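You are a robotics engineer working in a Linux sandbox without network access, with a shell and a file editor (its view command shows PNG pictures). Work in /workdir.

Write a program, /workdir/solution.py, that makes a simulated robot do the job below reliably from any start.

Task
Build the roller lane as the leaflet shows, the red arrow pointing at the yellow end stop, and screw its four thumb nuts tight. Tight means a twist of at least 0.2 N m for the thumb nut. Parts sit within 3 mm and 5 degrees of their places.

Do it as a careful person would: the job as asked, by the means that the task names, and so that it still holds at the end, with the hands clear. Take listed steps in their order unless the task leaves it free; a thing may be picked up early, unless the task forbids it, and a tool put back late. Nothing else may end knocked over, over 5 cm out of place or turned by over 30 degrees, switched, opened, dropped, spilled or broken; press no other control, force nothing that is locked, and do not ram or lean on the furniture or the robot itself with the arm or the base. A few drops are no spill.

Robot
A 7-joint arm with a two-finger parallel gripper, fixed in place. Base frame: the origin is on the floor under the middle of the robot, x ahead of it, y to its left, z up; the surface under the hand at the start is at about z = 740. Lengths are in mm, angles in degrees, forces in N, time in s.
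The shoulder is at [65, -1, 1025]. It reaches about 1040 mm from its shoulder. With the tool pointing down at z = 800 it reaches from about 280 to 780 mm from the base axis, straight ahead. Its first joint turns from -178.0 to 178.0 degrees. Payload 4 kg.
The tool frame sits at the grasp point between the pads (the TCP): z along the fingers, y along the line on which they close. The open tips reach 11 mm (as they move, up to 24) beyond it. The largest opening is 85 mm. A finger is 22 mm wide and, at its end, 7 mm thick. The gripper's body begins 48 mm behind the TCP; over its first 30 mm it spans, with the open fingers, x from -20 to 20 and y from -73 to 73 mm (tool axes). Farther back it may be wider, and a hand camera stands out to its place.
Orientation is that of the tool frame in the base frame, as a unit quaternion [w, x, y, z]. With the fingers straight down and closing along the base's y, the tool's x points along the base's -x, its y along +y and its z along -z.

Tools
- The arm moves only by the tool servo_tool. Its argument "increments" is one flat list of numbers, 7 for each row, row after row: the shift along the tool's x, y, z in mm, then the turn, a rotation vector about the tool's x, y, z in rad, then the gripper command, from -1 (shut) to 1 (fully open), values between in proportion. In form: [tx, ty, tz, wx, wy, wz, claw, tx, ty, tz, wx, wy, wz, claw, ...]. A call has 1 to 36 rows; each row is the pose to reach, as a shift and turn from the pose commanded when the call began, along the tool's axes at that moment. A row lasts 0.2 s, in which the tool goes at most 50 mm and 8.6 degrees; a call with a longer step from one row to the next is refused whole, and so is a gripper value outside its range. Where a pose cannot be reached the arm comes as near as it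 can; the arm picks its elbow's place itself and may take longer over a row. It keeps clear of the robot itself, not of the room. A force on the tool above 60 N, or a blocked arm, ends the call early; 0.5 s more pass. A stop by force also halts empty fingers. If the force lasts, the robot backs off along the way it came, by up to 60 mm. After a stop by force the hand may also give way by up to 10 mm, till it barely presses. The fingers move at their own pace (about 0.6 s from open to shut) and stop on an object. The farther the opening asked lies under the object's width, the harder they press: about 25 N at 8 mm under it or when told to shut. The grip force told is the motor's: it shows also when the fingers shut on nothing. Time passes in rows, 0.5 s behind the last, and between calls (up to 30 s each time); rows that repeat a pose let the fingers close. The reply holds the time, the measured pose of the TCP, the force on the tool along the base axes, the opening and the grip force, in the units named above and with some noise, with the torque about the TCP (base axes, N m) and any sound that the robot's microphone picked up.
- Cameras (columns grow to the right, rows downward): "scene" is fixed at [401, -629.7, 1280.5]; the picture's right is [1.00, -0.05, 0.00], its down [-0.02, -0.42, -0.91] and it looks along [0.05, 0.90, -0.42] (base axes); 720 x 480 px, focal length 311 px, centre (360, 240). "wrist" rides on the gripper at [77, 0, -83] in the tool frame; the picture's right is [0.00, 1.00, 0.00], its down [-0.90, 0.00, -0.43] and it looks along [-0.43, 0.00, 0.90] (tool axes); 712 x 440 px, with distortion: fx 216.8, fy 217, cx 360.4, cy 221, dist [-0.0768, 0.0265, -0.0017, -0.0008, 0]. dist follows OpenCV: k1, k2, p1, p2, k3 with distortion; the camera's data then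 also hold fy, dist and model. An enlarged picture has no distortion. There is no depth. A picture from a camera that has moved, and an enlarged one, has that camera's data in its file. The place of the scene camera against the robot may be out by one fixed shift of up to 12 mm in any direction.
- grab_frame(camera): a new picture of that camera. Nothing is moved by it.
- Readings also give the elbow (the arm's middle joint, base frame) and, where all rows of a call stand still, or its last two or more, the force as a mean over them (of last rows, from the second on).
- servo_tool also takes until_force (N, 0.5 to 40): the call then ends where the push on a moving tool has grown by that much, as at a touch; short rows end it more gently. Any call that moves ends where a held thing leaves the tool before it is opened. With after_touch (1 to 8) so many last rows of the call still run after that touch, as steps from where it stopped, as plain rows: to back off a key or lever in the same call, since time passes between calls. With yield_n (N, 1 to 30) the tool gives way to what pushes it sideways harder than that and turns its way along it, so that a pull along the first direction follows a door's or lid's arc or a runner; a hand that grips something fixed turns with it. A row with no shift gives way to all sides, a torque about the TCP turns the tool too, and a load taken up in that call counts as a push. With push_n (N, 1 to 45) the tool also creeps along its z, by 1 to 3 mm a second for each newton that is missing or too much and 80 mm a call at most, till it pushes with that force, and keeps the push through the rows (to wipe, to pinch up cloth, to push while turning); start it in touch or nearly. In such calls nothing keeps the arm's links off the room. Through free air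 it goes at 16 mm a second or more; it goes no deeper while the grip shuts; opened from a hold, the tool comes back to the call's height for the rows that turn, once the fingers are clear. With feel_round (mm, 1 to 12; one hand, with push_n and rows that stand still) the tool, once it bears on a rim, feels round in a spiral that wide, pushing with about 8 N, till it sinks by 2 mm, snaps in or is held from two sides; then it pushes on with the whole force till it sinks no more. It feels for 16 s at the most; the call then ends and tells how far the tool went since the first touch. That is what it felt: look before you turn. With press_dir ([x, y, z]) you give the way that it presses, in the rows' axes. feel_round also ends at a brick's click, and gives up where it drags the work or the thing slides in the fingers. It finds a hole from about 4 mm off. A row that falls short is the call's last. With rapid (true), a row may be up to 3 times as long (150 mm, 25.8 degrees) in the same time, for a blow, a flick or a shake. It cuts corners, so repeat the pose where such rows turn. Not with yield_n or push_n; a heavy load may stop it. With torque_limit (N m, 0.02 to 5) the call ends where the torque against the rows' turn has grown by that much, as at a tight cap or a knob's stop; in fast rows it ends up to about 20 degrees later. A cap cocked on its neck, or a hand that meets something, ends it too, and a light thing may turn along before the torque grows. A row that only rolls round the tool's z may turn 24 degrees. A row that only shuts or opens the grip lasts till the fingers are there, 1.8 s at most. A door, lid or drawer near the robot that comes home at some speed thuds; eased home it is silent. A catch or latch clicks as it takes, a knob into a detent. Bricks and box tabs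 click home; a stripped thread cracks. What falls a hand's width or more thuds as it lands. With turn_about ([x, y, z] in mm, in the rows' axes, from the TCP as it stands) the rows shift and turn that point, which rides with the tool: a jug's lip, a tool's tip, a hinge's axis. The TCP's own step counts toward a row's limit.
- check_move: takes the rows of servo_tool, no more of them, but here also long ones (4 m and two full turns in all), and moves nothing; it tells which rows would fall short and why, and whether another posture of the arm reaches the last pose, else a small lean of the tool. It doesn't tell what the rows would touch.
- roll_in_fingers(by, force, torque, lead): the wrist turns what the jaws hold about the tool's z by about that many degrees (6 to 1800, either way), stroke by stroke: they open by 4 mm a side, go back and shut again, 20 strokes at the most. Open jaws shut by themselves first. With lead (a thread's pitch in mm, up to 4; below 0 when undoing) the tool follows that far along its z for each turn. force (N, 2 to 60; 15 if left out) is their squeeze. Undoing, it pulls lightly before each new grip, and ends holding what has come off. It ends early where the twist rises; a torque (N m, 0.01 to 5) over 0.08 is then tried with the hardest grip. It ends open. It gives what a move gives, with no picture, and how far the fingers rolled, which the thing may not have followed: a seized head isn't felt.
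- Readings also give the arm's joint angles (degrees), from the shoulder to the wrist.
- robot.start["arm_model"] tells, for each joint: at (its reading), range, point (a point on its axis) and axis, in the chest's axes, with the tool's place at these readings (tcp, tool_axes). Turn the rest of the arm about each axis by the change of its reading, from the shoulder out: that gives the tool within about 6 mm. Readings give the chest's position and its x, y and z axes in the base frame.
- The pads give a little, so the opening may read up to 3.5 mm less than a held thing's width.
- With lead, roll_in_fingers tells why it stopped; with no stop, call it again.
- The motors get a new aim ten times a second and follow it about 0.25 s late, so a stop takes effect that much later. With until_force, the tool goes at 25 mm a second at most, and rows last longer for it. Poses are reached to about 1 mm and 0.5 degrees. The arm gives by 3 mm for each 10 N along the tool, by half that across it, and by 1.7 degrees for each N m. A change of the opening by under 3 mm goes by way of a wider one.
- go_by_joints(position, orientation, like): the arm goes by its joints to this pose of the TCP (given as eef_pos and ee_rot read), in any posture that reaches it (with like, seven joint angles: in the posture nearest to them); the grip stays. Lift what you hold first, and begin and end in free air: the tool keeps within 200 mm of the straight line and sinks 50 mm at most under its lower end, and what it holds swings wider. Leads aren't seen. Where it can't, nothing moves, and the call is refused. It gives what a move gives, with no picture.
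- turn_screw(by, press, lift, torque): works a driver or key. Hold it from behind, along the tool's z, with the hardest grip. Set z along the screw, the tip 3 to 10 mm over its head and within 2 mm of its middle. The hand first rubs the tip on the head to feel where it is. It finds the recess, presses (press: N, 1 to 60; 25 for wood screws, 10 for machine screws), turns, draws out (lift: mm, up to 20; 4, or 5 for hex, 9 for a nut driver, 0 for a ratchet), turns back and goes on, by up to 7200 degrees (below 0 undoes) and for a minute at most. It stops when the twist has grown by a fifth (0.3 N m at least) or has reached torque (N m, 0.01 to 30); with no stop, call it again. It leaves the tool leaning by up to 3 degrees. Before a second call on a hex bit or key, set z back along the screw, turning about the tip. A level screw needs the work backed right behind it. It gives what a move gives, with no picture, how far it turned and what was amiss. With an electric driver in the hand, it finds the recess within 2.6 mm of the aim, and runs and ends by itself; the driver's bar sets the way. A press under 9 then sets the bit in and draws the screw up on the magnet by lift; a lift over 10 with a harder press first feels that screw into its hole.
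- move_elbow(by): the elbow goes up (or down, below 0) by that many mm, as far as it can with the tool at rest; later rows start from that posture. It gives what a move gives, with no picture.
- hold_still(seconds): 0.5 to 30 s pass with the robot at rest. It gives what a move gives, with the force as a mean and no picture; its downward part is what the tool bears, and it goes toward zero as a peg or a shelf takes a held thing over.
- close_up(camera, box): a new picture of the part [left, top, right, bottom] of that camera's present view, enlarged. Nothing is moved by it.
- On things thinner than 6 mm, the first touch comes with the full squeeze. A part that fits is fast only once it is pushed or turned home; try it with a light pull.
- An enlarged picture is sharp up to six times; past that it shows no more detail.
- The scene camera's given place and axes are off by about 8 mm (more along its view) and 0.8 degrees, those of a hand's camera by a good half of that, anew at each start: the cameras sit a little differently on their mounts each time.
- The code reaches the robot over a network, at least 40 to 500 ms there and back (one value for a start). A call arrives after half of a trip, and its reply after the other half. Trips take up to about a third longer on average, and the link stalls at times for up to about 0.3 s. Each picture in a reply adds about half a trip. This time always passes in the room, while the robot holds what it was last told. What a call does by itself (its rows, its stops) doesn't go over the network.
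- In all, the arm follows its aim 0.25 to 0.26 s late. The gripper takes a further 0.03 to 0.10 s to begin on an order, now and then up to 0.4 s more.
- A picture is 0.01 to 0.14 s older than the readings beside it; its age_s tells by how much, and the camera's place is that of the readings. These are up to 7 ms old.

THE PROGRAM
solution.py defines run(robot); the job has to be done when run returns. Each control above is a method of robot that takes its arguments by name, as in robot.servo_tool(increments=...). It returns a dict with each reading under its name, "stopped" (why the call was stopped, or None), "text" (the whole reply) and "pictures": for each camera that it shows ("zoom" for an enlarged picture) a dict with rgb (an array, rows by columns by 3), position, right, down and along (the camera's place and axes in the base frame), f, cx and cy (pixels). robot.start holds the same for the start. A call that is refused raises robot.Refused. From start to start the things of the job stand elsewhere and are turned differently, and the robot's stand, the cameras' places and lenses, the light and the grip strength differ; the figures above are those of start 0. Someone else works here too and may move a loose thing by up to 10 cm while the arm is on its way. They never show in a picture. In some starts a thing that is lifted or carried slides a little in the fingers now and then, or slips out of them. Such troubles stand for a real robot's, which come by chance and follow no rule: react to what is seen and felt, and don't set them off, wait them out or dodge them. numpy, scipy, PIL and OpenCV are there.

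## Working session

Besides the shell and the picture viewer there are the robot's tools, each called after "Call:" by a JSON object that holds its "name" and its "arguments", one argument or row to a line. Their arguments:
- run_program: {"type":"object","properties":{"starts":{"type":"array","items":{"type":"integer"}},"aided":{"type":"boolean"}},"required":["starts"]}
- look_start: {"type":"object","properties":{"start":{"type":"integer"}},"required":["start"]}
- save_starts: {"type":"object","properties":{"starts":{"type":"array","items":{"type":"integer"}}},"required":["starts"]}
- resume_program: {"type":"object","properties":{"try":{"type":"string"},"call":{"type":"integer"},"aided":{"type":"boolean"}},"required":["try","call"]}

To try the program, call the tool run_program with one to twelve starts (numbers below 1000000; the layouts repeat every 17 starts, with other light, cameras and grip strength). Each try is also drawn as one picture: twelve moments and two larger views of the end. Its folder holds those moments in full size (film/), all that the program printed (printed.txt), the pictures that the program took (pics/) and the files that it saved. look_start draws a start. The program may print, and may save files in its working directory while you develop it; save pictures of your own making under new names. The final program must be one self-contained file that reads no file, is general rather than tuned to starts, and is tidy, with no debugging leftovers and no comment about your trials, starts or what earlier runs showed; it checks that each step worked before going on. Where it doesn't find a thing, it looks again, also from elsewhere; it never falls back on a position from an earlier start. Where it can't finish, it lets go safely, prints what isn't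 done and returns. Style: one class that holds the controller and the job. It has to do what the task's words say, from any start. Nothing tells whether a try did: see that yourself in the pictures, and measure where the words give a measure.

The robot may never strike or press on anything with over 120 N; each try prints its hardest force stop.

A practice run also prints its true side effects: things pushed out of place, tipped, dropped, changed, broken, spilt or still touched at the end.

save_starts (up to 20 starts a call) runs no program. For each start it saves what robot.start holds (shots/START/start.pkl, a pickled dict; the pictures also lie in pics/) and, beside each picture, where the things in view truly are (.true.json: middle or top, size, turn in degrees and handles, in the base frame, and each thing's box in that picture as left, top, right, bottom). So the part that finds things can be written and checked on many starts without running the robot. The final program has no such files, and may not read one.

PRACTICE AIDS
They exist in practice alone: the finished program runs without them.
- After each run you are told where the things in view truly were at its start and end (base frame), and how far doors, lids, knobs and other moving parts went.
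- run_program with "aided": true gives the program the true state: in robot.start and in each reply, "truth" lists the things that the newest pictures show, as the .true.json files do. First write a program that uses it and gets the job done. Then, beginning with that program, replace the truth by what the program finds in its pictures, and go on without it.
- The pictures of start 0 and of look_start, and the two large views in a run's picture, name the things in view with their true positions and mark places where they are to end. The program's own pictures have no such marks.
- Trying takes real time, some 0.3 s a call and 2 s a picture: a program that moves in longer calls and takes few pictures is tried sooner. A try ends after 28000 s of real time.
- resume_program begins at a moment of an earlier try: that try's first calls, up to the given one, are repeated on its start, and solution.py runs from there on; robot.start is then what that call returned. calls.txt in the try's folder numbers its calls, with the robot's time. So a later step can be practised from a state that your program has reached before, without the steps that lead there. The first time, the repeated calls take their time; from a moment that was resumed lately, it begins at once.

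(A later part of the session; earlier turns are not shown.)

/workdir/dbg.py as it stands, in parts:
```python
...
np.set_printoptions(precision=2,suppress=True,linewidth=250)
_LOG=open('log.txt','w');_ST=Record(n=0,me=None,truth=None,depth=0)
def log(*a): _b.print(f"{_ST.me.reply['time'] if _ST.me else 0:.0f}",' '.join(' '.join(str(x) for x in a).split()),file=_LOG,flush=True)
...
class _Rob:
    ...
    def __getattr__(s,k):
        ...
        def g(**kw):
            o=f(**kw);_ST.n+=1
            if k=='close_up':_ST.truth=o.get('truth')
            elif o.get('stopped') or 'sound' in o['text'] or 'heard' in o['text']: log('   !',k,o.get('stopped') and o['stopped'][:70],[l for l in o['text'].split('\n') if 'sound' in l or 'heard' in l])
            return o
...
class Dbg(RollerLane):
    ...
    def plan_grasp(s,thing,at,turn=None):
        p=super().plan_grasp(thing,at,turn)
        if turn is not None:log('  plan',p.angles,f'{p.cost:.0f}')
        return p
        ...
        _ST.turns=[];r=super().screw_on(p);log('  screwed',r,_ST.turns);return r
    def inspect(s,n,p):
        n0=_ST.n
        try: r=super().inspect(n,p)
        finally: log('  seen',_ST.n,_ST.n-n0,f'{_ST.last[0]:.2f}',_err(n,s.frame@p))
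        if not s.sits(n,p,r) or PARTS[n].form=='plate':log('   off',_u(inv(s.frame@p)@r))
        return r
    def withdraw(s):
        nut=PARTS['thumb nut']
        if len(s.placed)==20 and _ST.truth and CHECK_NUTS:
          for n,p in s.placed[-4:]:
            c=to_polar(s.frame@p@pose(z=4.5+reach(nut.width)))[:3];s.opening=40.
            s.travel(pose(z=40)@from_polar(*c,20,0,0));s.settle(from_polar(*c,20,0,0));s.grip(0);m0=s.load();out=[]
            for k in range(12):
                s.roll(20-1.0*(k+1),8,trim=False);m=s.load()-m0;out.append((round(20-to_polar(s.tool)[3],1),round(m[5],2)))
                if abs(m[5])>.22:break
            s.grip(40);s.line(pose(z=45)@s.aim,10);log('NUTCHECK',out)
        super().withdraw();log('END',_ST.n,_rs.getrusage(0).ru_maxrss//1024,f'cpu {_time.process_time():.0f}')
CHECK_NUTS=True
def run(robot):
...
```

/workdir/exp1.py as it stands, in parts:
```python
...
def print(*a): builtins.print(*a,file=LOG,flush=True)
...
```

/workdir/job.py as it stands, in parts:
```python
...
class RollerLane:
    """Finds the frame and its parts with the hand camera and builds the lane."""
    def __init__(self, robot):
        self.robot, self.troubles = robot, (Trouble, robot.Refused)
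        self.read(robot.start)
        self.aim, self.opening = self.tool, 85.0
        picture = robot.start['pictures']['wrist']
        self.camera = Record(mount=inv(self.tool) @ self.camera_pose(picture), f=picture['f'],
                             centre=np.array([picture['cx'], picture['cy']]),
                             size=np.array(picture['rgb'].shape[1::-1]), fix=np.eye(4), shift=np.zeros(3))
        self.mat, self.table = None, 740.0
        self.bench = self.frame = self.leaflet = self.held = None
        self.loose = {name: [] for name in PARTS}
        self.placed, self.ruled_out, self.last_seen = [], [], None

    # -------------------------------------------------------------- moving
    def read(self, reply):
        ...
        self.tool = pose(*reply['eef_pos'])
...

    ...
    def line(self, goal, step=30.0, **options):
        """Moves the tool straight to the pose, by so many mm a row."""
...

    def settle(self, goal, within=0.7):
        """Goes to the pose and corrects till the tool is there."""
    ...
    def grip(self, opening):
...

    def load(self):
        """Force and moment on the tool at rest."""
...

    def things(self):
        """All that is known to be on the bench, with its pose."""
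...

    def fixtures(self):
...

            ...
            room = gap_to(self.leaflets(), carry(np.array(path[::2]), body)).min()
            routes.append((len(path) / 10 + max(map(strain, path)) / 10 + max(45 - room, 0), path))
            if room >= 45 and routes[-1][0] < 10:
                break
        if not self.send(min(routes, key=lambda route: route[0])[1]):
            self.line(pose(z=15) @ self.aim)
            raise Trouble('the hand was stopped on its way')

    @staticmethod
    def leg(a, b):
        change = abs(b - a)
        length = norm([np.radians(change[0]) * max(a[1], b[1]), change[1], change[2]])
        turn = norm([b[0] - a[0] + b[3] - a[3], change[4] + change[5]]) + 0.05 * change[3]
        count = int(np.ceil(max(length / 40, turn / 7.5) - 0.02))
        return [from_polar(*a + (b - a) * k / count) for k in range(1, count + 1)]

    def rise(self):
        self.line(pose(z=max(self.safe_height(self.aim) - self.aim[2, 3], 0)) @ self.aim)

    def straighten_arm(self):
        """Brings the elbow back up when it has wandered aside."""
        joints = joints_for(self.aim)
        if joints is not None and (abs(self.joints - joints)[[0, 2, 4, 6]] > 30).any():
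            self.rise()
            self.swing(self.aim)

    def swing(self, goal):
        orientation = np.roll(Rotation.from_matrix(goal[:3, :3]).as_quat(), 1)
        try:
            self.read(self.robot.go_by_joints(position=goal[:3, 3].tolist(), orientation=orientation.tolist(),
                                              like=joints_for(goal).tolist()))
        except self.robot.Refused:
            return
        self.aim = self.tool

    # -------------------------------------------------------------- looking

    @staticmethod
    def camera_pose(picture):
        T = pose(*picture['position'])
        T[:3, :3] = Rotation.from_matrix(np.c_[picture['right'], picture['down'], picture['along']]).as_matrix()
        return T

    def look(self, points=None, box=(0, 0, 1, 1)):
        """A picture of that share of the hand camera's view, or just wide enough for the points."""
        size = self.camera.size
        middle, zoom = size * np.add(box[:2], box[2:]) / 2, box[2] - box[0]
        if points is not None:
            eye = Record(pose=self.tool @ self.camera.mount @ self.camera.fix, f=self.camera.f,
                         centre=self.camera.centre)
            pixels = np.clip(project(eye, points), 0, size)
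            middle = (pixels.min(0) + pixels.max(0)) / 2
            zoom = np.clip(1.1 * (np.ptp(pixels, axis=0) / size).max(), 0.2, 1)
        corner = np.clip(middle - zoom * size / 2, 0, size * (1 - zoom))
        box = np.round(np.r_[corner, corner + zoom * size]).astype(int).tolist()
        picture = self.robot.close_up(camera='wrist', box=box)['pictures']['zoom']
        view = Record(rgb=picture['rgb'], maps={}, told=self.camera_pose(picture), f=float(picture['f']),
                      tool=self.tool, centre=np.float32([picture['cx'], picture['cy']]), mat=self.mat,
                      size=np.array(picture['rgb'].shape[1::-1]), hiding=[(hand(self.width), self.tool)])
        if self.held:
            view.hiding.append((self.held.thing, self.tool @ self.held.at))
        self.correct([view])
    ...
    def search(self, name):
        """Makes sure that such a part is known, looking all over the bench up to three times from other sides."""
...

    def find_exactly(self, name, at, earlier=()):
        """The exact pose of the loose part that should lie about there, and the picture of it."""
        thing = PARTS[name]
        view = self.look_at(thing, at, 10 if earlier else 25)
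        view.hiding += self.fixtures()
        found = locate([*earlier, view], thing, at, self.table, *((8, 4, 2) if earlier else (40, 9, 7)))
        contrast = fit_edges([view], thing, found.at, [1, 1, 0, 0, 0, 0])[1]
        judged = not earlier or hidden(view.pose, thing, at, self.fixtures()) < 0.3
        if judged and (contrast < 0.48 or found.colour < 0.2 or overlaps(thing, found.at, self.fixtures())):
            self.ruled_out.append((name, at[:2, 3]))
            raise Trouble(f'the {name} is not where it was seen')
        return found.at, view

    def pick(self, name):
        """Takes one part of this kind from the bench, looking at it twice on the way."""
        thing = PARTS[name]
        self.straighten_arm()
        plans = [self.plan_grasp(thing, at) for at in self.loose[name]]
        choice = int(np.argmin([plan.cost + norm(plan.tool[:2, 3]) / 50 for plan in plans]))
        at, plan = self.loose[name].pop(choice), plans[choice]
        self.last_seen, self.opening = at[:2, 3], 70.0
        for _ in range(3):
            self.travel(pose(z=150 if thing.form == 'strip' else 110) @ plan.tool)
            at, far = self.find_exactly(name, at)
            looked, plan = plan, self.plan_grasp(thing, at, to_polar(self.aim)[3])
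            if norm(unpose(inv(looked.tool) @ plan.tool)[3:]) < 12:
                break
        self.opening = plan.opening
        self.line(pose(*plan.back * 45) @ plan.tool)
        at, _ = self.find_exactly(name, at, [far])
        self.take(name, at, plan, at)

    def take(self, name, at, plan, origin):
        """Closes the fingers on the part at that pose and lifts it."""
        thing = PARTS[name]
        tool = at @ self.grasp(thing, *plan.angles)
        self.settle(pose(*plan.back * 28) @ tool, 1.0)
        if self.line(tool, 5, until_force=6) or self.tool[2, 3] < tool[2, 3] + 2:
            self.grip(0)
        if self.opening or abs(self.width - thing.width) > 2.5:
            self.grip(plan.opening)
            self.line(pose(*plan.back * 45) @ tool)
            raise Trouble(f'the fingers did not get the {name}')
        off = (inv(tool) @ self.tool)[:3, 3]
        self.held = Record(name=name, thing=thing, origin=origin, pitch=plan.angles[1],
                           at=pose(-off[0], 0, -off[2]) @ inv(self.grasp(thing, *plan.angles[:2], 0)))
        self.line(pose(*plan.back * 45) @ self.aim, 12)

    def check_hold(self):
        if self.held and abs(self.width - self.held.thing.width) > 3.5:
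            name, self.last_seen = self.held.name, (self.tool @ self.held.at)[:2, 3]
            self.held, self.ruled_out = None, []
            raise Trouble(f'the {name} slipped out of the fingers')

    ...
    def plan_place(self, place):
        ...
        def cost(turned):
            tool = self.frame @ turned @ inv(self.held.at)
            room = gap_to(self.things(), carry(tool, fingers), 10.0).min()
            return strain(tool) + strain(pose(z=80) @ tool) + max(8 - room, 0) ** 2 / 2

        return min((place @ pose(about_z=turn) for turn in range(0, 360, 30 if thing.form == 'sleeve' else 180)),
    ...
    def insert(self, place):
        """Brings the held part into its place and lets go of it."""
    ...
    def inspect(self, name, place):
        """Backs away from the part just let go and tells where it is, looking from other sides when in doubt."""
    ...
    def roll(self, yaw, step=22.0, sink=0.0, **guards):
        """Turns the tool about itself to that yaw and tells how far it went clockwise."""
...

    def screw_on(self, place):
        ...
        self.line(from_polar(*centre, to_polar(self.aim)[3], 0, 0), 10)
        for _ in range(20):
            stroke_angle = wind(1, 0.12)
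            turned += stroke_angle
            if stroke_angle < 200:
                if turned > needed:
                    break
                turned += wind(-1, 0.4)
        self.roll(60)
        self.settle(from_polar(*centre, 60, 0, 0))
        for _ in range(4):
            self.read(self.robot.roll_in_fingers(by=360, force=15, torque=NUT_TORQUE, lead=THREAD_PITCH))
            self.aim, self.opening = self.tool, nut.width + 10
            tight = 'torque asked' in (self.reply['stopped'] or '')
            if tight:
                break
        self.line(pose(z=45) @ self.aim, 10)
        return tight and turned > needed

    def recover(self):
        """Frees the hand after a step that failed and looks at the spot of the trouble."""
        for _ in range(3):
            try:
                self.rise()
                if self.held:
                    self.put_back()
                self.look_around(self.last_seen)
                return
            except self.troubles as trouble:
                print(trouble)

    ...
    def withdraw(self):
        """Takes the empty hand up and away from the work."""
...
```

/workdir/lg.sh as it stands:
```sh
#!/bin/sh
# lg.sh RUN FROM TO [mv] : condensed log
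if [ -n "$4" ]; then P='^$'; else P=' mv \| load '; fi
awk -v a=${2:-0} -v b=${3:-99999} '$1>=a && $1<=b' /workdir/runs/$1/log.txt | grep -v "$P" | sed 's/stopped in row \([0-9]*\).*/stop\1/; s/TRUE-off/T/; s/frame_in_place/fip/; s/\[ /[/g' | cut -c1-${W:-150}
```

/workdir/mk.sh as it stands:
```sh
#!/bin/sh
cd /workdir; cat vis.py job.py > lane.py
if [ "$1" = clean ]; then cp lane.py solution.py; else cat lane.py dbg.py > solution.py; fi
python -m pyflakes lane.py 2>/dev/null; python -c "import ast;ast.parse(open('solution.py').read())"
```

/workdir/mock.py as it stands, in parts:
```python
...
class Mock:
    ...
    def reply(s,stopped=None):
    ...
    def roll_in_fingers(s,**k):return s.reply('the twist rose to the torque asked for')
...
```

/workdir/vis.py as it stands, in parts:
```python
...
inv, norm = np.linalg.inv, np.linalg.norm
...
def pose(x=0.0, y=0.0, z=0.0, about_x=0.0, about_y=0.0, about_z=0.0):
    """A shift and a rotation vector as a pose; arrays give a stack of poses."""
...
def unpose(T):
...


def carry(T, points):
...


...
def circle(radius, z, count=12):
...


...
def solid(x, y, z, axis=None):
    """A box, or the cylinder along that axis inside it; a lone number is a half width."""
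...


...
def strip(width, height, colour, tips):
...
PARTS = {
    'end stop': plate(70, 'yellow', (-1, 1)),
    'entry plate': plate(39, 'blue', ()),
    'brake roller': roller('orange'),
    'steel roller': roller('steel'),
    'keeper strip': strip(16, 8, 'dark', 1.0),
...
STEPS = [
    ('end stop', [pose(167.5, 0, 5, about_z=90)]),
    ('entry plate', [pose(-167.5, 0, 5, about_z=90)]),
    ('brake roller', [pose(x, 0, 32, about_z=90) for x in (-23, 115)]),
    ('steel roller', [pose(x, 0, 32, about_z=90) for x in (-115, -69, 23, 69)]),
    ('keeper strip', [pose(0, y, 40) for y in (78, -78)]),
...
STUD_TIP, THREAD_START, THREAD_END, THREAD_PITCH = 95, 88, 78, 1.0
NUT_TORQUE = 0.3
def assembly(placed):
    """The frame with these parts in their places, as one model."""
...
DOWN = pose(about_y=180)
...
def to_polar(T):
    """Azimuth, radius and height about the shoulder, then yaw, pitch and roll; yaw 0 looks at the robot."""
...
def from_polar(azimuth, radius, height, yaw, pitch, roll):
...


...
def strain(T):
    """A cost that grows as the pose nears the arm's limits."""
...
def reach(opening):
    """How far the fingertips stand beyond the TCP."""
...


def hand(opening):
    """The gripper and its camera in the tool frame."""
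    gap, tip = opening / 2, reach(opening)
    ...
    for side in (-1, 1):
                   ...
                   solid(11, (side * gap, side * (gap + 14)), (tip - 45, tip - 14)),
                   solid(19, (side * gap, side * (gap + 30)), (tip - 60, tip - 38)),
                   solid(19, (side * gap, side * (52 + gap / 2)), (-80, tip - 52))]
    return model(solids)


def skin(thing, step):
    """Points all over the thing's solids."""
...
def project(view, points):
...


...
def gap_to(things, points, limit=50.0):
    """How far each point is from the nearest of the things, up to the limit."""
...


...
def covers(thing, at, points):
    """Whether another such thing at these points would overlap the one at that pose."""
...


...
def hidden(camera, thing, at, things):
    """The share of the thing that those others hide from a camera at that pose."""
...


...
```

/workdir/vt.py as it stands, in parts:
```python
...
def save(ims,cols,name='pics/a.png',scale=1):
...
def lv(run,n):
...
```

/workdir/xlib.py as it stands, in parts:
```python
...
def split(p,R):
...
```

View /tmp/m.png

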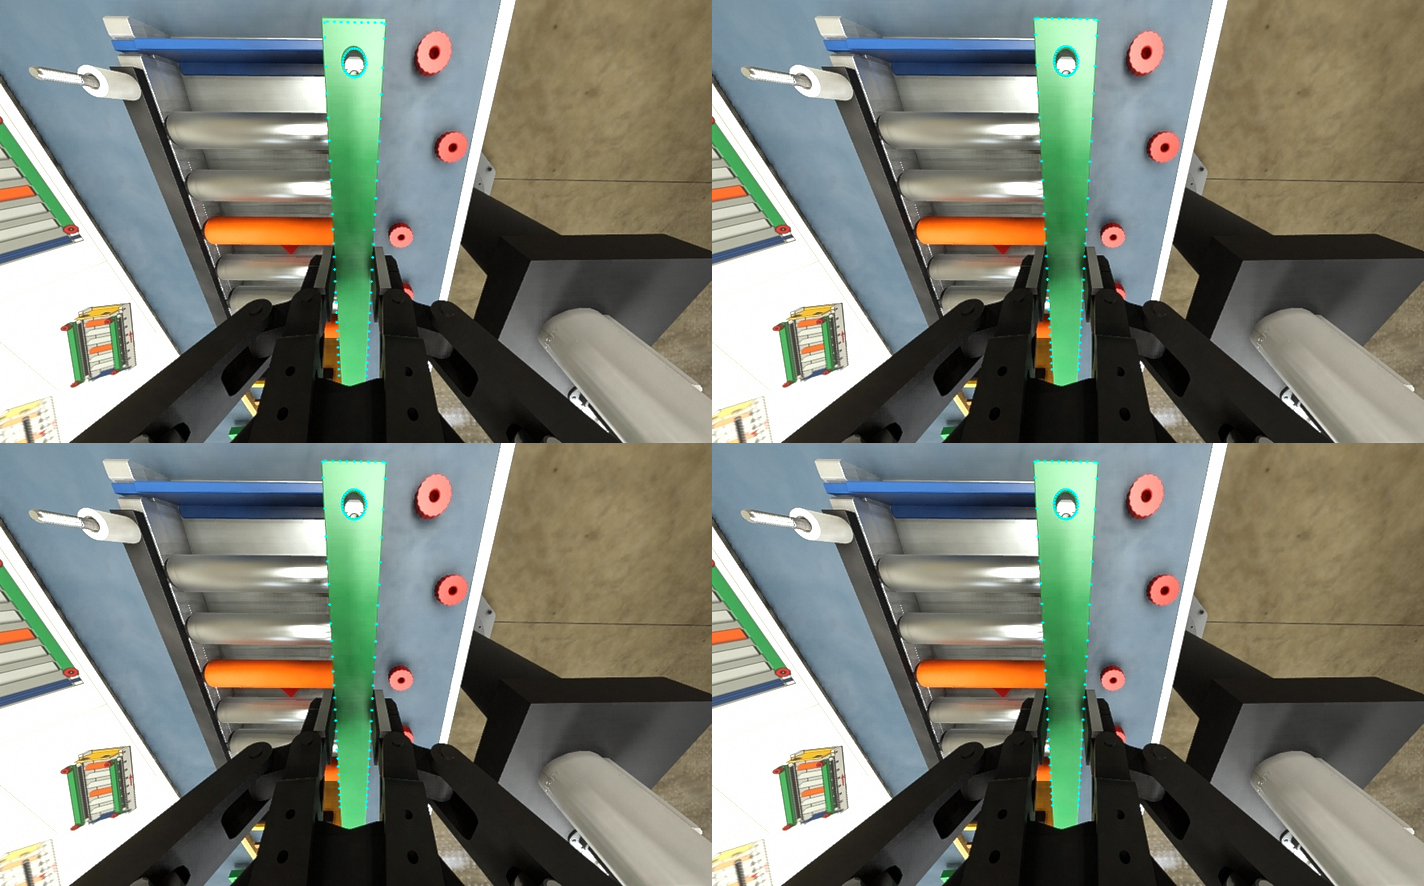

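```bash
cd /workdir && for r in runs/01[0-2]_*; do if grep -q "slipped" $r/log.txt; then echo $r; grep -B4 -A2 -m1 "LOST\|slipped" $r/log.txt | cut -c1-190; fi; done; grep -h "hold .*TRUE" runs/012_*/log.txt | awk '{print}' | python -c "
import sys,re
import numpy as np
n=0
for l in sys.stdin:
    m=re.search(r'TRUE-off \[(.*?)\] tilt (\S+)',l);v=np.array(m[1].split(),float);n+=1
    if np.linalg.norm(v)>2.2 or float(m[2])>2: print(l.strip()[:170])
print(n)"; cat mock.py | head -80
```

```text
runs/010_start3
130 mv 1 [ 549. -633.7 808.3] miss [-0.2 -0.2 -0.6 0.2 0.2 -0. ] True F [0.1, 1.3, -0.2] [0.0, 0.01, -0.02] w 32.0 [-60 66 -9 44 -4 47 70]
132 mv 6 [ 559.4 -639.7 783. ] miss [ 1.5 0.7 1.3 -0. -0.3 0.2] True F [-0.7, -0.6, 0.0] [-0.03, 0.0, -0.01] w 32.0 [-58 71 -9 39 -4 48 69]
134 ! servo_tool stopped in row 5: the held thing left the tool; the commanded pose is []
136 mv 4 [ 544.7 -630.7 823.1] miss [-0.8 -0.6 0. 0. -0. -0. ] False F [-0.1, 0.3, -0.5] [-0.03, 0.0, 0.01] w 0.0 [-60 64 -9 45 -4 48 69]
136 PRINT the entry plate slipped out of the fingers
137 mv 3 [ 543.9 -630.3 889.4] miss [ 0.4 -0.2 0.2 -0. 0. 0. ] True F [-0.3, -0.2, -1.2] [-0.02, 0.02, -0.01] w 0.0 [-59 61 -9 41 -4 56 68]
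137 PICK entry plate call 77
runs/012_start106
281 locate [178, 180] 0.62 0.84 [ 422.3 -290. 759.8 72.6] moved [ 0. -0.1 0. -0. ] TRUE-off [-1.1 0. 0.2] tilt 0
283 mv 2 [ 422.3 -290. 804.3] miss [-0.5 0.5 0.5 -0.2 0. -0.5] True F [0.3, -0.8, -0.2] [0.03, 0.03, 0.02] w 40.1 [-26 39 18 102 -17 42 -53]
284 mv 1 [ 422.3 -290. 804.3] miss [ 0.1 -0.3 0.4 -0.2 0. 0. ] True F [0.2, 0.0, 0.2] [0.02, -0.01, -0.01] w 40.1 [-26 39 19 102 -18 42 -53]
286 mv 6 [ 422.3 -290. 776.3] miss [ 0.1 -1.3 0.1 -0.2 0. 0. ] True F [0.6, 0.9, 0.1] [-0.01, -0.02, 0.0] w 40.1 [-27 42 18 102 -19 38 -52]
289 LOST at [ 422.2 -289.2 804.9] from [ 422.3 -290. 759.8] call 185
289 mv 4 [ 423.1 -290.3 821.2] miss [-0.4 1.3 -0.2 0.2 -0.4 0. ] None F [0.2, -0.5, 0.9] [0.0, -0.02, 0.0] w 0.0 [-26 37 19 101 -17 44 -53]
289 PRINT the steel roller slipped out of the fingers
runs/012_start109
322 mv 2 [624.3 179.5 804.1] miss [-0.1 -0.1 -0. -0. 0.3 -0.1] True F [-0.7, -0.2, 0.2] [-0.01, -0.01, -0.03] w 39.6 [ 33 54 30 73 -28 60 -39]
324 mv 6 [624.3 179.5 776.1] miss [-0.1 0.5 0.2 0.1 0.3 -0.1] True F [-0.2, -0.2, 0.0] [-0.03, 0.01, 0.0] w 39.6 [ 32 56 29 74 -28 57 -38]
327 mv 4 [624. 179.3 821. ] miss [ 0.8 -0.3 -0.9 -0.2 -0.4 -0. ] True F [-0.1, 0.3, -1.3] [-0.02, 0.04, -0.02] w 27.7 [ 32 53 30 72 -27 63 -40]
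327 ! servo_tool stopped in row 8: the held thing left the tool; the commanded pose is []
329 LOST at [559.8 245.8 875.6] from [624.3 179.5 759.7] call 208
329 mv 16 [437.9 321.2 840.6] miss [ 37.4 138.7 -51.9 0. 0. 52.9] None F [-0.6, 2.6, -0.8] [-0.19, -0.05, 0.04] w 0.0 [ 40 42 25 76 -18 66 -22]
329 PRINT the steel roller slipped out of the fingers
141 hold 88 0.71 ('APPLIED', array([ 2.2, 0. , -0. , -0. , -0. , -0. ])) TRUE-off [-1.1 0.1 -2.6] tilt 0 w 5.8
249 hold 167 0.72 TRUE-off [-0.9 0.1 0.2] tilt 8 w 28.0
312 hold 217 0.68 TRUE-off [-0.7 0.3 0.9] tilt 8 w 27.7
372 hold 263 0.78 TRUE-off [-0.8 0.1 -0.5] tilt 18 w 27.5
148 hold 81 0.69 TRUE-off [-0.2 -0.4 2.7] tilt 0 w 6.0
183 hold 105 0.74 TRUE-off [-0.7 -0.3 0.2] tilt 8 w 28.0
631 hold 399 0.79 TRUE-off [ 0.4 0.2 -4.3] tilt 4 w 21.9
350 hold 228 0.68 ('APPLIED', array([ 0. , -0. , -4.2, -0. , -0. , 0. ])) TRUE-off [-1.5 0.2 -4. ] tilt 2 w 27.4
384 hold 252 0.67 TRUE-off [-0.8 0.1 -0.5] tilt 6 w 27.7
725 hold 482 0.78 TRUE-off [-0.1 -0.1 -2.4] tilt 2 w 21.8
196 hold 88 0.66 TRUE-off [ 0.8 -0. 2.2] tilt 0 w 6.1
247 hold 113 0.68 TRUE-off [-0.9 -0.1 -0.2] tilt 8 w 28.0
420 hold 208 0.65 TRUE-off [-1.1 0.1 -0.3] tilt 8 w 27.8
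111 hold 54 0.72 TRUE-off [ 0.3 0.8 -6.8] tilt 0 w 6.1
404 hold 227 0.58 TRUE-off [ 0.1 -0.1 0.1] tilt 8 w 28.0
735 hold 425 0.79 TRUE-off [ -40.3 63. -107.8] tilt 0 w 22.0
142 hold 81 0.72 TRUE-off [-0.6 -0.5 -2.4] tilt 7 w 6.0
302 hold 190 0.71 TRUE-off [-1.1 -0.3 0.4] tilt 8 w 27.5
351 hold 225 0.72 TRUE-off [-0.8 0.1 -1.2] tilt 36 w 27.4
438 hold 284 0.81 TRUE-off [ 0.5 -0.4 -2.8] tilt 3 w 15.9
110 hold 56 0.77 TRUE-off [ 1.3 0.2 -5.8] tilt 0 w 6.1
214 hold 123 0.73 TRUE-off [-0.8 0.1 0.3] tilt 8 w 27.6
336 hold 211 0.66 ('APPLIED', array([-0. , 0. , 0.1, -0. , 4.7, -0. ])) TRUE-off [-0.9 -0.2 0.9] tilt 5 w 27.8
222 hold 122 0.67 TRUE-off [-1.2 -0. 0.3] tilt 8 w 28.0
323 hold 187 0.62 TRUE-off [-1.1 -0.2 0.6] tilt 8 w 27.6
287 hold 165 0.61 TRUE-off [-0.8 0.2 0.2] tilt 8 w 28.0
377 hold 206 0.58 TRUE-off [-0.4 -0.2 -0. ] tilt 8 w 28.2
454 hold 253 0.70 TRUE-off [-0.5 0. 0.2] tilt 8 w 28.1
183
"""crude kinematic mock: logic test only"""
import sys,os,pickle,time
import numpy as np,cv2
sys.path.insert(0,'/workdir')
import vis as V
from vis import *
COL={'red':(215,50,45),'orange':(240,110,20),'yellow':(215,175,25),'green':(60,170,90),'blue':(25,55,140),'steel':(175,170,162),'dark':(62,60,58),'white':(235,232,225)}
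def faces(thing,at,col):
    F=[]
    for m,h,ax in thing.solids:
        if ax is None:
            c=m+h*grid(*[(-1,1)]*3)
            F+=[(c[list(i)],col) for i in((0,1,3,2),(4,5,7,6),(0,1,5,4),(2,3,7,6),(0,2,6,4),(1,3,7,5))]
        else:
            r=np.roll(circle(h[ax-1],0,16),ax+1,1);e=np.eye(3)[ax]*h[ax];a,b=m+r-e,m+r+e
            F+=[(a,col),(b,col)]+[(np.array([a[i-1],a[i],b[i],b[i-1]]),col) for i in range(16)]
    for m,r in thing.holes:F.append((circle(r,0.05,16)+m,(15,15,15)))
    if len(thing.drawing):F.append((thing.drawing,COL['red']))
    return [(carry(at,p),c) for p,c in F]
def render(cam,f,ctr,F,W=712,H=443):
    im=np.full((H,W,3),(95,80,55),np.float32);Z=np.full((H,W),1e9,np.float32);Ti=inv(cam)
    for P,col in F:
        c=carry(Ti,P)
        if (c[:,2]<8).all():continue
        n=np.cross(c[1]-c[0],c[2]-c[1]);n/=norm(n)+1e-9;d=n@c[0]
        if (c[:,2]<8).any():
            o=[]
            for a,b in zip(c,np.roll(c,-1,0)):
                if a[2]>=8:o.append(a)
                if (a[2]>=8)!=(b[2]>=8):o.append(a+(b-a)*(8-a[2])/(b[2]-a[2]))
            c=np.array(o)
        u=f*c[:,:2]/c[:,2:]+ctr;lo=np.clip(np.floor(u.min(0)),0,(W,H)).astype(int);hi=np.clip(np.ceil(u.max(0))+1,0,(W,H)).astype(int)
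        if (hi<=lo).any():continue
        m=np.zeros((hi[1]-lo[1],hi[0]-lo[0]),np.uint8);cv2.fillPoly(m,[np.round((u-lo)*16).astype(np.int32)],1,8,4)
        x=(np.arange(lo[0],hi[0],dtype=np.float32)-ctr[0])/f;y=(np.arange(lo[1],hi[1],dtype=np.float32)-ctr[1])/f
        z=d/(n[0]*x[None]+n[1]*y[:,None]+n[2]+1e-9);s=np.s_[lo[1]:hi[1],lo[0]:hi[0]];k=(m>0)&(z<Z[s])&(z>0)
        nw=cam[:3,:3]@n*-np.sign(d);Z[s][k]=z[k];im[s][k]=np.array(col)*(0.62+0.38*nw[2]+0.12*nw[0])
    return np.clip(cv2.GaussianBlur(im,(0,0),.8),0,255).astype(np.uint8)
class Refused(Exception):pass
class Mock:
    Refused=Refused
    def __init__(s,run,events):
        c=Record(**pickle.load(open(f'/workdir/cache/{run}.pkl','rb')));s.frame,s.leaflet=c.frame,c.leaflet;z=s.z=c.table
        st=pickle.load(open(f'/workdir/shots/{run.split("start")[1]}/start.pkl','rb'));s.start=st
        s.T=pose(*st['eef_pos']);s.T[:3,:3]=Rotation.from_quat(np.roll(st['ee_rot'],-1)).as_matrix()
        p=st['pictures']['wrist'];C=pose(*p['position']);C[:3,:3]=Rotation.from_matrix(np.c_[p['right'],p['down'],p['along']]).as_matrix();s.mount=inv(s.T)@C;s.f,s.c=p['f'],np.array([p['cx'],p['cy']])
        s.parts=[]
        for n,L in c.truth.items():
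            for x in L if n in PARTS else ():
                t=PARTS[n];h={'roller':x['centre'][2]-740,'strip':12*(x['centre'][2]>750)}.get(t.form,0)
                s.parts.append(Record(name=n,at=pose(*x['centre'][:2],z+h,about_z=x['yaw']+90*(t.form in('roller','plate')))))
        r=[p for p in s.parts if p.name=='guide rail'][0];k=[p for p in s.parts if p.name=='keeper strip'][0]
        s.parts.append(Record(name='guide rail',at=r.at@pose(y=-50*np.sign((inv(r.at)@k.at)[1,3]))))
        s.B=pose(*s.frame[:2,3],z,about_z=45*(heading(s.leaflet[:2,3])>15))
        for y in(-100,-30,40,110):s.parts.append(Record(name='thumb nut',at=s.B@pose(-140,y)))
        s.w,s.t,s.held,s.turn,s.events,s.picks=85.,0.,None,0,events,0
    def reply(s,stopped=None):
        j=joints_for(s.T)
        return {'time':s.t,'eef_pos':s.T[:3,3].tolist(),'ee_rot':np.roll(Rotation.from_matrix(s.T[:3,:3]).as_quat(),1).tolist(),'width':s.w,'joint angles':(np.zeros(7) if j is None else j).tolist(),'ft_force':[0,0,0],'moment':[0,0,0],'stopped':stopped,'text':''}
    def claw(s,w):
        if s.held and w>s.w+1:
            p=s.held;s.held=None;s.events(s,'release',p)
            if p.name=='thumb nut' and s.turn>=2300:p.at[2,3]=s.z+82
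        if not s.held:
            pad=carry(s.T,np.array([[0,0,reach(w)-4.],[0,0,reach(w)-10.]]))
            for p in s.parts:
                t=PARTS[p.name]
                if w<t.width<=s.w+1 and distance(t.solids,carry(inv(p.at),pad)).min()<2:
                    s.held,s.rel,s.w=p,inv(s.T)@p.at,t.width-.5
                    if p.at[2,3]<s.z+25:s.picks+=1;s.turn=0;s.events(s,'grip',p)
                    return
            s.w=w
    def servo_tool(s,increments,until_force=None,torque_limit=None):
        R=np.reshape(increments,(-1,7));T0=s.T;prev=np.eye(4);s.t+=.6
        if not 1<=len(R)<=36:raise Refused('rows')
        for r in R:
            P=pose(*r[:3],*np.degrees(r[3:6]));d=unpose(inv(prev)@P);prev=P
            if norm(d[:3])>50 or (norm(d[3:])>8.6 and (norm(d[:5])>.01 or abs(d[5])>24)):raise Refused(f'step {d}')
        for r in R:
            P=T0@pose(*r[:3],*np.degrees(r[3:6]));s.t+=.2
```

```bash
cd /workdir && W=200 ./lg.sh 012_start109 315 420 | head -40; W=200 ./lg.sh 012_start106 286 330 | head -20;  sed -n 80,140p mock.py; cat m1.py
```

```text
315 seen 199 4 0.70 T [0.9 -0.2 0.3] tilt 0
315 PICK steel roller call 199
318 locate [201] 0.62 1.00 [624.3 179.4 759.7 140.1] moved [0.3 0. 0. -0.5] T [-0.8 -0.2 0.3] tilt 0
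318 plan (0, 0, 0) 2
320 locate [201, 203] 0.63 0.97 [624.3 179.5 759.7 140.1] moved [0.1 -0.1 0. 0. ] T [-0.9 -0.1 0.3] tilt 0
327 ! servo_tool stop8
329 LOST at [559.8 245.8 875.6] from [624.3 179.5 759.7] call 208
329 PRINT the steel roller slipped out of the fingers
330 look_around [560. 246.] ()
332 NEWPOS steel roller [627. 174. 760.] 49.0 tilt 36
332 parts 211 0s 189 {'ste': [[627, 174]], 'kee': [[178, 615], [212, 581]], 'spa': [[164, 413], [128, 437], [90, 453], [342, 591]], 'gui': [[142, 652], [105, 689]], 'thu': [[275, 306], [383, 206], [40
332 PICK steel roller call 213
336 locate [215] 0.61 0.88 [626. 174. 759.7 139.2] moved [0.7 0.1 0. 0. ] T [-0.7 -0.7 0.3] tilt 36
336 plan (0, 0, 0) 2
338 locate [215, 217] 0.62 0.91 [626. 174. 759.7 139.2] moved [0. -0.1 0. -0. ] T [-0.8 -0.6 0.3] tilt 36
349 fip 223 True 0.77 [-0.2 0.1 -0.1]
351 hold 225 0.72 T [-0.8 0.1 -1.2] tilt 36 w 27.4
357 lowered [0] [-0.9 -0.1 1.1 0. 0. 0.1] 4s
363 seen 234 4 0.73 T [1.7 -0.2 0.3] tilt 36
376 measure_frame 243 0.71 [-0.2 0.2 -0. ] [390.4 371.6 -46.8] ([391.0, 371.0, 787.0], -47.0)
376 PICK keeper strip call 243
380 swing [84. 28. 36. 96. 2. 52. -66.] [60. 26. 0. 95. 24. 56. -84.]
383 locate [247] 0.74 0.80 [212.3 580.6 751.7 44.9] moved [-0.5 -0.4 0. -0. ] T [0.8 -0.2 0.3] tilt 0
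383 plan (180, 0, 0) 1
385 locate [247, 249] 0.73 0.77 [212.4 580.7 751.7 44.9] moved [0.1 0. 0. 0. ] T [0.6 -0.3 0.3] tilt 0
395 fip 255 True 0.61 [-0.2 -0.1 0.1]
397 hold 257 0.80 T [0.2 -0.1 -2.1] tilt 2 w 16.2
402 lowered [49.] [-0.3 -0.2 49. -0.1 0.2 0.2] 3s
406 lowered [34.] [-0.5 -0.6 34.4 -0.1 0.3 0.2] 3s
406 ! servo_tool stop14
410 lowered [0] [-1. -0.4 1. -0.2 0.7 0.2] 5s
416 seen 270 4 0.70 T [0.4 0.6 0.3] tilt 0
416 PICK keeper strip call 270
420 swing [34. 49. -41. 66. 32. 76. 61.] [52. 43. -2. 66. 2. 71. 80.]
289 LOST at [422.2 -289.2 804.9] from [422.3 -290. 759.8] call 185
289 PRINT the steel roller slipped out of the fingers
289 ! servo_tool stop2
290 look_around [422. -289.] ()
293 parts 188 1s 188 {'ste': [[517, -320], [565, -335], [660, -364], [420, -289]], 'kee': [[481, 240], [479, 288]], 'spa': [[318, 153], [345, -135], [305, 98], [588, -20]], 'gui': [[478, 340], [476, 3
293 PICK steel roller call 190
298 locate [192] 0.62 0.80 [420.6 -288.7 759.8 71.7] moved [0.6 -0.3 6. 0. ] T [-1.4 0.2 0.2] tilt 0
298 plan (0, 0, 0) 2
300 locate [192, 194] 0.63 0.84 [420.6 -288.8 759.8 71.7] moved [-0. -0.1 0. 0. ] T [-1.4 0.2 0.2] tilt 0
312 fip 201 True 0.72 [0.7 -0.1 0.1]
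313 hold 203 0.57 T [-1. 0.1 -0.4] tilt 0 w 27.2
323 lowered [0] [0.2 -0.1 0.2 0.1 -0. -0. ] 4s
329 seen 215 4 0.70 T [1.2 -0.1 0.2] tilt 0
329 PICK steel roller call 215
            P=T0@pose(*r[:3],*np.degrees(r[3:6]));s.t+=.2
            if joints_for(P) is None:return s.reply('short')
            if torque_limit and s.held:
                s.turn+=unpose(inv(s.T)@P)[5]
                if s.turn>=2300:return s.reply('torque')
            s.T=P;s.claw((r[6]+1)*42.5)
            if s.held:
                s.held.at=s.T@s.rel;s.events(s,'carry',s.held)
        return s.reply()
    def hold_still(s,seconds):s.t+=seconds;return s.reply()
    def go_by_joints(s,position,orientation,like):
        s.T=pose(*position);s.T[:3,:3]=Rotation.from_quat(np.roll(orientation,-1)).as_matrix();return s.reply()
    def roll_in_fingers(s,**k):return s.reply('the twist rose to the torque asked for')
    def close_up(s,camera,box):
        assert 0<=box[0]<box[2]<=712 and 0<=box[1]<box[3]<=440,box
        k=712/(box[2]-box[0]);cam=s.T@s.mount;f=s.f*k;c=(s.c-box[:2])*k
        F=faces(model([solid((-190,490),640,(-30,0))]),s.B,(88,108,132))+faces(FRAME,s.frame,(200,196,188))+faces(LEAFLET,s.leaflet@LEAN,(250,245,235))+faces(hand(s.w),s.T,(25,24,22))
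        for p in s.parts:F+=faces(PARTS[p.name],p.at,COL[PARTS[p.name].colour])
        rgb=render(cam@pose(1,-1,1,.3,-.3,.2),f,c,F)
        return {**s.reply(),'pictures':{'zoom':dict(rgb=rgb,position=cam[:3,3],right=cam[:3,0],down=cam[:3,1],along=cam[:3,2],f=f,cx=c[0],cy=c[1])}}
def report(m):
    for n,places in STEPS:
        for pl in places:
            e=min((unpose(inv(m.frame@pl)@p.at)[:3] for p in m.parts if p.name==n),key=norm)
            if norm(e[:2])>2 or abs(e[2])>4:print('OFF',n,e)
def go(run,events):
    os.makedirs(f'/tmp/mock/{run}',exist_ok=True);os.chdir(f'/tmp/mock/{run}');g={};exec(compile(open('/workdir/solution.py').read(),'/workdir/solution.py','exec'),g)
    m=Mock(run,events);t=time.time();g['run'](m);print('done',round(m.t),round(time.time()-t));report(m);return m
from mock import *
done=set()
def once(k): 
    if k in done:return False
    done.add(k);return True
def ev(s,kind,p):
    if kind=='release' and p.name=='end stop' and once(1):p.at=p.at@pose(3.5,0,2.5)
    if kind=='release' and p.name=='entry plate' and once(2):
        for q in s.parts:
            if q.name=='spacer' and once(3):q.at=pose(*(s.B[:3,:3]@[0,60,0]))@q.at
    if kind=='carry' and p.name=='steel roller' and p.at[2,3]>s.z+50 and once(4):
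        s.held=None;s.w=0.;p.at[2,3]=s.z+20
    if kind=='release' and p.name=='brake roller' and once(5):
        D=s.frame@pose(30,20,about_z=6)@inv(s.frame)
        for q in s.parts:
            if abs(carry(inv(s.frame),q.at[None,:3,3])[0][:2]/(190,90)).max()<1 and q is not p:q.at=q.at
go(sys.argv[1],ev)
```

```bash
cd /workdir && cp job.py job_v3.py && cp vis.py vis_v3.py
python - <<'E'
s=open('job.py').read()
def rep(a,b):
    global s
    assert s.count(a)==1,(s.count(a),a)
    s=s.replace(a,b)
rep('''        self.placed, self.ruled_out, self.last_seen = [], [], None
''','''        self.placed, self.ruled_out, self.failed_grasps, self.last_seen = [], [], [], None
''')
a=s.index('    @staticmethod\n    def grasp(');b=s.index('    def find_exactly')
s=s[:a]+'''    @staticmethod
    def grasp(thing, turn, pitch, roll):
        """The tool's pose in the part's frame, before and after the closing pads have turned it flat to them.

        A strip is taken off its middle so that one hole stays in view.
        """
        strip = thing.form == 'strip'
        depth = 8 - abs(np.sin(np.radians([pitch, roll]))) @ (11, 18 * strip)
        pivot = pose(z=thing.tips + 8, about_z=turn) @ pose(-46 * strip)
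        tool = pose(z=-depth, about_y=pitch) @ DOWN @ pose(z=-reach(thing.width))
        return pivot @ pose(about_x=roll) @ tool, pivot @ tool

    @staticmethod
    def crowding(things, points):
        """A cost that grows as the points come near those things."""
        return max(8 - gap_to(things, points, 10.0).min(), 0) ** 2 / 2

    def plan_grasp(self, thing, at, turn=None):
        """The easiest way to take the part that keeps the hand clear of all else and has not failed before."""
        turns = range(0, 360, 15 if thing.form == 'sleeve' else 180)
        rolls = {'sleeve': (0,), 'strip': (0, -8, 8)}.get(thing.form, (0, -8, 8, -16, 16, -24, 24))
        wide = thing.width + (26 if thing.form == 'plate' else 12)
        fingers = {opening: skin(hand(opening), 5) for opening in (wide, wide - 5)}
        others = [(other, where) for other, where in self.things()
                  if other is not thing or not covers(thing, at, where[None, :3, 3])[0]]
        options = []
        for angles in product(turns, (0, -10, 10, -20, 20, -30, 30), rolls):
            tool = at @ self.grasp(thing, *angles)[0]
            cost = strain(tool) + strain(pose(z=110) @ tool) + abs(angles[1]) / 2 + abs(angles[2])
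            cost += sum(30 * np.exp(-norm(unpose(inv(failed) @ tool) / 20) ** 2) for failed in self.failed_grasps)
            if turn is not None:
                cost += 10 * (abs(to_polar(tool)[3] - turn) > 10)
            back = -tool[:3, 2] if angles[2] else np.array([0, 0, 1])
            options += [Record(cost=cost + wide - opening, tool=tool, angles=angles, opening=opening, back=back)
                        for opening in fingers]
        best = None
        for option in sorted(options, key=lambda o: o.cost):
            if best and option.cost >= best.cost:
                break
            option.points = carry(option.tool, fingers[option.opening])
            option.cost += self.crowding(others, option.points) + max(self.table - option.points[:, 2].min(), 0) ** 2
            option.cost += 12 * hidden(pose(z=45) @ option.tool @ self.camera.mount, thing, at, self.fixtures())
            best = option if not best or option.cost < best.cost else best
        return best

'''+s[b:]
rep('''        """Takes one part of this kind from the bench, looking at it twice on the way."""
''','''        """Takes one part of this kind from the bench, looking at it twice on the way.

        The easiest comes first, unless the growing lane would be in the way of another.
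        """
''')
rep('''        choice = int(np.argmin([plan.cost + norm(plan.tool[:2, 3]) / 50 for plan in plans]))
''','''        grown = [(assembly(self.placed + [(name, place) for place in dict(STEPS)[name]]), self.frame)]
        choice = int(np.argmin([plan.cost + norm(plan.tool[:2, 3]) / 50 - 2 * self.crowding(grown, plan.points)
                                for plan in plans]))
''')
rep('''        tool = at @ self.grasp(thing, *plan.angles)
''','''        approach, hold = self.grasp(thing, *plan.angles)
        tool = at @ approach
''')
rep('''            self.grip(plan.opening)
            self.line(pose(*plan.back * 45) @ tool)
''','''            self.failed_grasps.append(tool)
            self.grip(plan.opening)
            self.line(pose(*plan.back * 45) @ tool)
''')
rep('''                           at=pose(-off[0], 0, -off[2]) @ inv(self.grasp(thing, *plan.angles[:2], 0)))
''','''                           at=pose(-off[0], 0, -off[2]) @ inv(hold))
''')
rep('''            name, self.last_seen = self.held.name, (self.tool @ self.held.at)[:2, 3]
            self.held, self.ruled_out = None, []
''','''            name, self.last_seen = self.held.name, (self.held.origin[:2, 3] + self.tool[:2, 3]) / 2
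            self.held, self.ruled_out = None, []
''')
rep('''            room = gap_to(self.things(), carry(tool, fingers), 10.0).min()
            return strain(tool) + strain(pose(z=80) @ tool) + max(8 - room, 0) ** 2 / 2
''','''            return strain(tool) + strain(pose(z=80) @ tool) + self.crowding(self.things(), carry(tool, fingers))
''')
a=s.index('        self.roll(60)\n');b=s.index('    def recover')
s=s[:a]+'''        tight = turned > needed and self.tighten(centre, NUT_TORQUE, 360)
        if tight:
            self.tighten(centre, NUT_TORQUE + 0.1, 45)
        self.line(pose(z=45) @ self.aim, 10)
        return tight

    def tighten(self, centre, torque, most):
        """Turns the nut by so many degrees at most and tells whether the twist rose to that torque."""
        width = PARTS['thumb nut'].width
        for _ in range(5):
            self.roll(60)
            self.settle(from_polar(*centre, 60, 0, 0))
            self.grip(width - 5)
            self.read(self.robot.roll_in_fingers(by=most, force=15, torque=torque, lead=THREAD_PITCH))
            self.aim, reply = self.tool, self.reply
            self.grip(width + 12)
            if 'torque asked' in (reply['stopped'] or ''):
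                return True
            most -= abs(reply.get('fingers rolled', 0))
            if most < 10:
                break
        return False

'''+s[b:]
open('job.py','w').write(s)
d=open('dbg.py').read().replace('CHECK_NUTS=True','')
a=d.index('        nut=PARTS[\'thumb nut\']\n        if len(s.placed)==20');b=d.index('        super().withdraw()')
d=d[:a]+d[b:]
d=d.replace("    def inspect(s,n,p):","    def tighten(s,c,t,m):\n        r=super().tighten(c,t,m);log('  tighten',t,r,_ST.rolled);_ST.rolled=[];return r\n    def inspect(s,n,p):")
d=d.replace("            if k=='close_up'","            if k=='roll_in_fingers':_ST.rolled.append((o.get('fingers rolled'),o.get('strokes')))\n            if k=='close_up'").replace('depth=0)','depth=0,rolled=[])')
d=d.replace("log('  plan',p.angles,f'{p.cost:.0f}')","log('  plan',p.angles,p.opening,f'{p.cost:.0f}')")
open('dbg.py','w').write(d)
E
./mk.sh; cat > /tmp/p.py <<'E'
import sys;sys.path.insert(0,'/workdir')
from lane import *
import vt,pickle,time
class R:
    start=pickle.load(open('/workdir/shots/6/start.pkl','rb'));Refused=KeyError
v=vt.lv('012_start108',444);me=RollerLane(R);me.frame,me.table,me.leaflet,me.camera.fix=v.frame,v.table,v.leaflet,v.fix
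t=PARTS['guide rail']
for placed in (v.placed[:-1],v.placed):
  me.placed=placed
  for y in (144,134,124,117):
    at=v.frame@pose(-40,y,0,about_z=-2);t0=time.time();p=me.plan_grasp(t,at)
    grown=[(assembly(me.placed+[('guide rail',q) for q in dict(STEPS)['guide rail']]),me.frame)]
    print(len(placed),y,p.angles,p.opening,round(p.cost),round(me.crowding(grown,p.points)),round(p.points[:,2].min()-me.table,1),round(time.time()-t0,2))
E
python /tmp/p.py
```

```text
14 144 (180, 0, 0) 34 8 53 3.0 0.02
14 134 (0, 0, 0) 29 14 49 2.5 0.04
14 124 (0, 0, 0) 34 67 82 3.0 0.12
14 117 (0, 0, 0) 34 67 82 3.0 0.12
15 144 (180, 0, 0) 34 60 53 3.0 0.11
15 134 (0, 0, 0) 34 55 53 3.0 0.12
15 124 (0, 0, 0) 34 85 82 3.0 0.13
15 117 (180, 0, 0) 34 79 76 3.0 0.13
```

```bash
cd /workdir && cat > /tmp/h.py <<'E'
import sys;sys.path.insert(0,'/workdir')
from vt import *
ims=[]
for run,n in (('012_start105',399),('012_start105',391)):
    v=lv(run,n);print(v.width,v.f);im=cv2.resize((255*(v.rgb/255.)**.5).astype(np.uint8),None,fx=2,fy=2,interpolation=cv2.INTER_CUBIC)
    gap,tip=v.width/2,reach(v.width)
    for x,col in((13,(255,0,0)),):
      for d in (0,10,20,30,40,50,60,70,80):
        for l in (0,10,20,30,40):
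            u=project(v,carry(v.tool,np.array([[x,gap+l,tip-d]])))[0]*2
            cv2.circle(im,tuple(int(a) for a in u),2,col,-1)
            if l==40:cv2.putText(im,str(d),tuple(int(a) for a in u),0,.5,(255,255,0),1)
    ims.append(im[400:,500:1424])
save(ims,1,'/tmp/m.png')
E
python /tmp/h.py
```

```text
21.9 206.6
33.9 228.0
```

View /tmp/m.png

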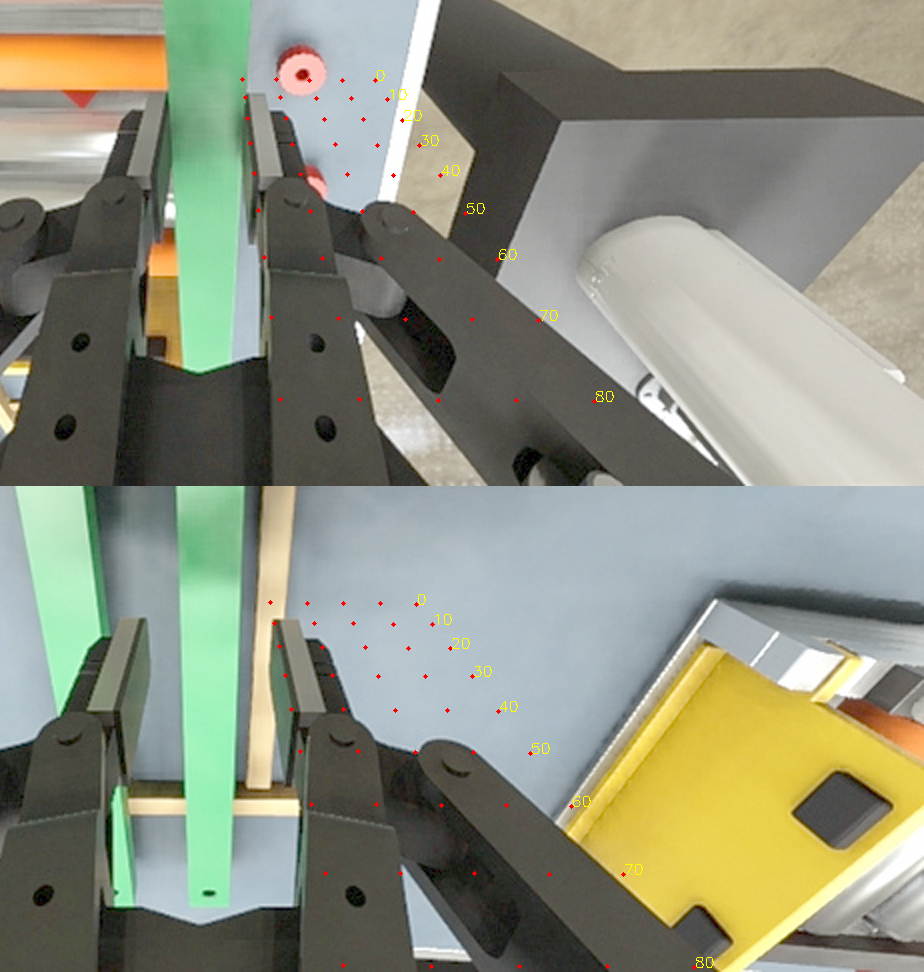

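```bash
cd /workdir && python - <<'E'
s=open('vis.py').read()
a='''                   solid(19, (side * gap, side * (gap + 30)), (tip - 60, tip - 38)),
                   solid(19, (side * gap, side * (52 + gap / 2)), (-80, tip - 52))]'''
b='''                   solid(19, (side * gap, side * (gap + 31)), (tip - 60, tip - 41)),
                   solid(19, (side * gap, side * (44 + gap * 0.7)), (-80, tip - 54)),
                   solid(19, (side * gap, side * (60 + gap * 0.3)), (-80, tip - 70))]'''
assert a in s;open('vis.py','w').write(s.replace(a,b))
s=open('job.py').read()
a='''        """A cost that grows as the points come near those things."""
        return max(8 - gap_to(things, points, 10.0).min(), 0) ** 2 / 2
'''
b='''        """A cost that grows as the points come near those things, and with each one inside them."""
        gaps = gap_to(things, points, 8.0)
        return (8 - gaps.min()) ** 2 / 2 + (gaps < 0).sum()
'''
assert a in s;open('job.py','w').write(s.replace(a,b))
E
./mk.sh; python /tmp/p.py; python - <<'E'
import sys;sys.path.insert(0,'/workdir')
from vis import *
for o in (0,22,34,85): print(o,reach(o),[ (m.round(),h.round()) for m,h,_ in hand(o).solids[-2:]], len(skin(hand(o),5)))
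E
```

```text
14 144 (180, 0, 0) 34 7 102 3.0 0.02
14 134 (0, 0, 0) 29 18 120 2.5 0.06
14 124 (0, 0, 0) 29 88 159 2.5 0.13
14 117 (0, 0, 0) 29 95 162 2.5 0.14
15 144 (0, 0, 0) 34 98 86 3.0 0.12
15 134 (0, 0, 0) 34 120 117 3.0 0.13
15 124 (180, 0, 0) 34 155 152 3.0 0.13
15 117 (0, 0, 0) 34 169 166 3.0 0.17
0 24.939551280283197 [(array([  0.,  22., -55.]), array([19., 22., 25.])), (array([  0.,  30., -63.]), array([19., 30., 17.]))] 2330
22 24.82352065826263 [(array([  0.,  31., -55.]), array([19., 20., 25.])), (array([  0.,  37., -63.]), array([19., 26., 17.]))] 2330
34 23.854386577958223 [(array([  0.,  36., -55.]), array([19., 19., 25.])), (array([  0.,  41., -63.]), array([19., 24., 17.]))] 2330
85 11.039081077550897 [(array([  0.,  58., -61.]), array([19., 16., 19.])), (array([  0.,  58., -69.]), array([19., 15., 11.]))] 2330
```

```bash
cd /workdir && sed -i 's/for y in (144,134,124,117):/for y in (-144,-134,-124,-117):/; s/for placed in (v.placed\[:-1\],v.placed):/for placed in (v.placed[:-1],v.placed+[("guide rail",STEPS[6][1][1])]):/' /tmp/p.py && python /tmp/p.py && time python m1.py 011_start5 2>&1 | tail -12
```

```text
14 -144 (0, 0, 0) 34 3 102 3.0 0.02
14 -134 (180, 0, -8) 34 11 51 2.2 0.04
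14 -124 (180, 0, -8) 34 17 108 2.2 0.08
14 -117 (180, 0, -8) 34 24 128 2.2 0.12
16 -144 (180, 0, -8) 34 29 18 2.2 0.13
16 -134 (180, 0, -8) 29 47 31 2.0 0.16
16 -124 (0, 0, 8) 29 117 101 2.0 0.19
16 -117 (0, 0, 8) 29 125 110 2.0 0.2
190 the steel roller slipped out of the fingers
389 the spacer is not where it was seen
1208 The lane is built and its four nuts are tight.
done 1212 61
OFF entry plate [-0.13 -3.21 -2.3 ]
OFF guide rail [-0.23  0.17 -6.48]
real	1m1.113s
user	1m2.054s
sys	0m0.900s
```

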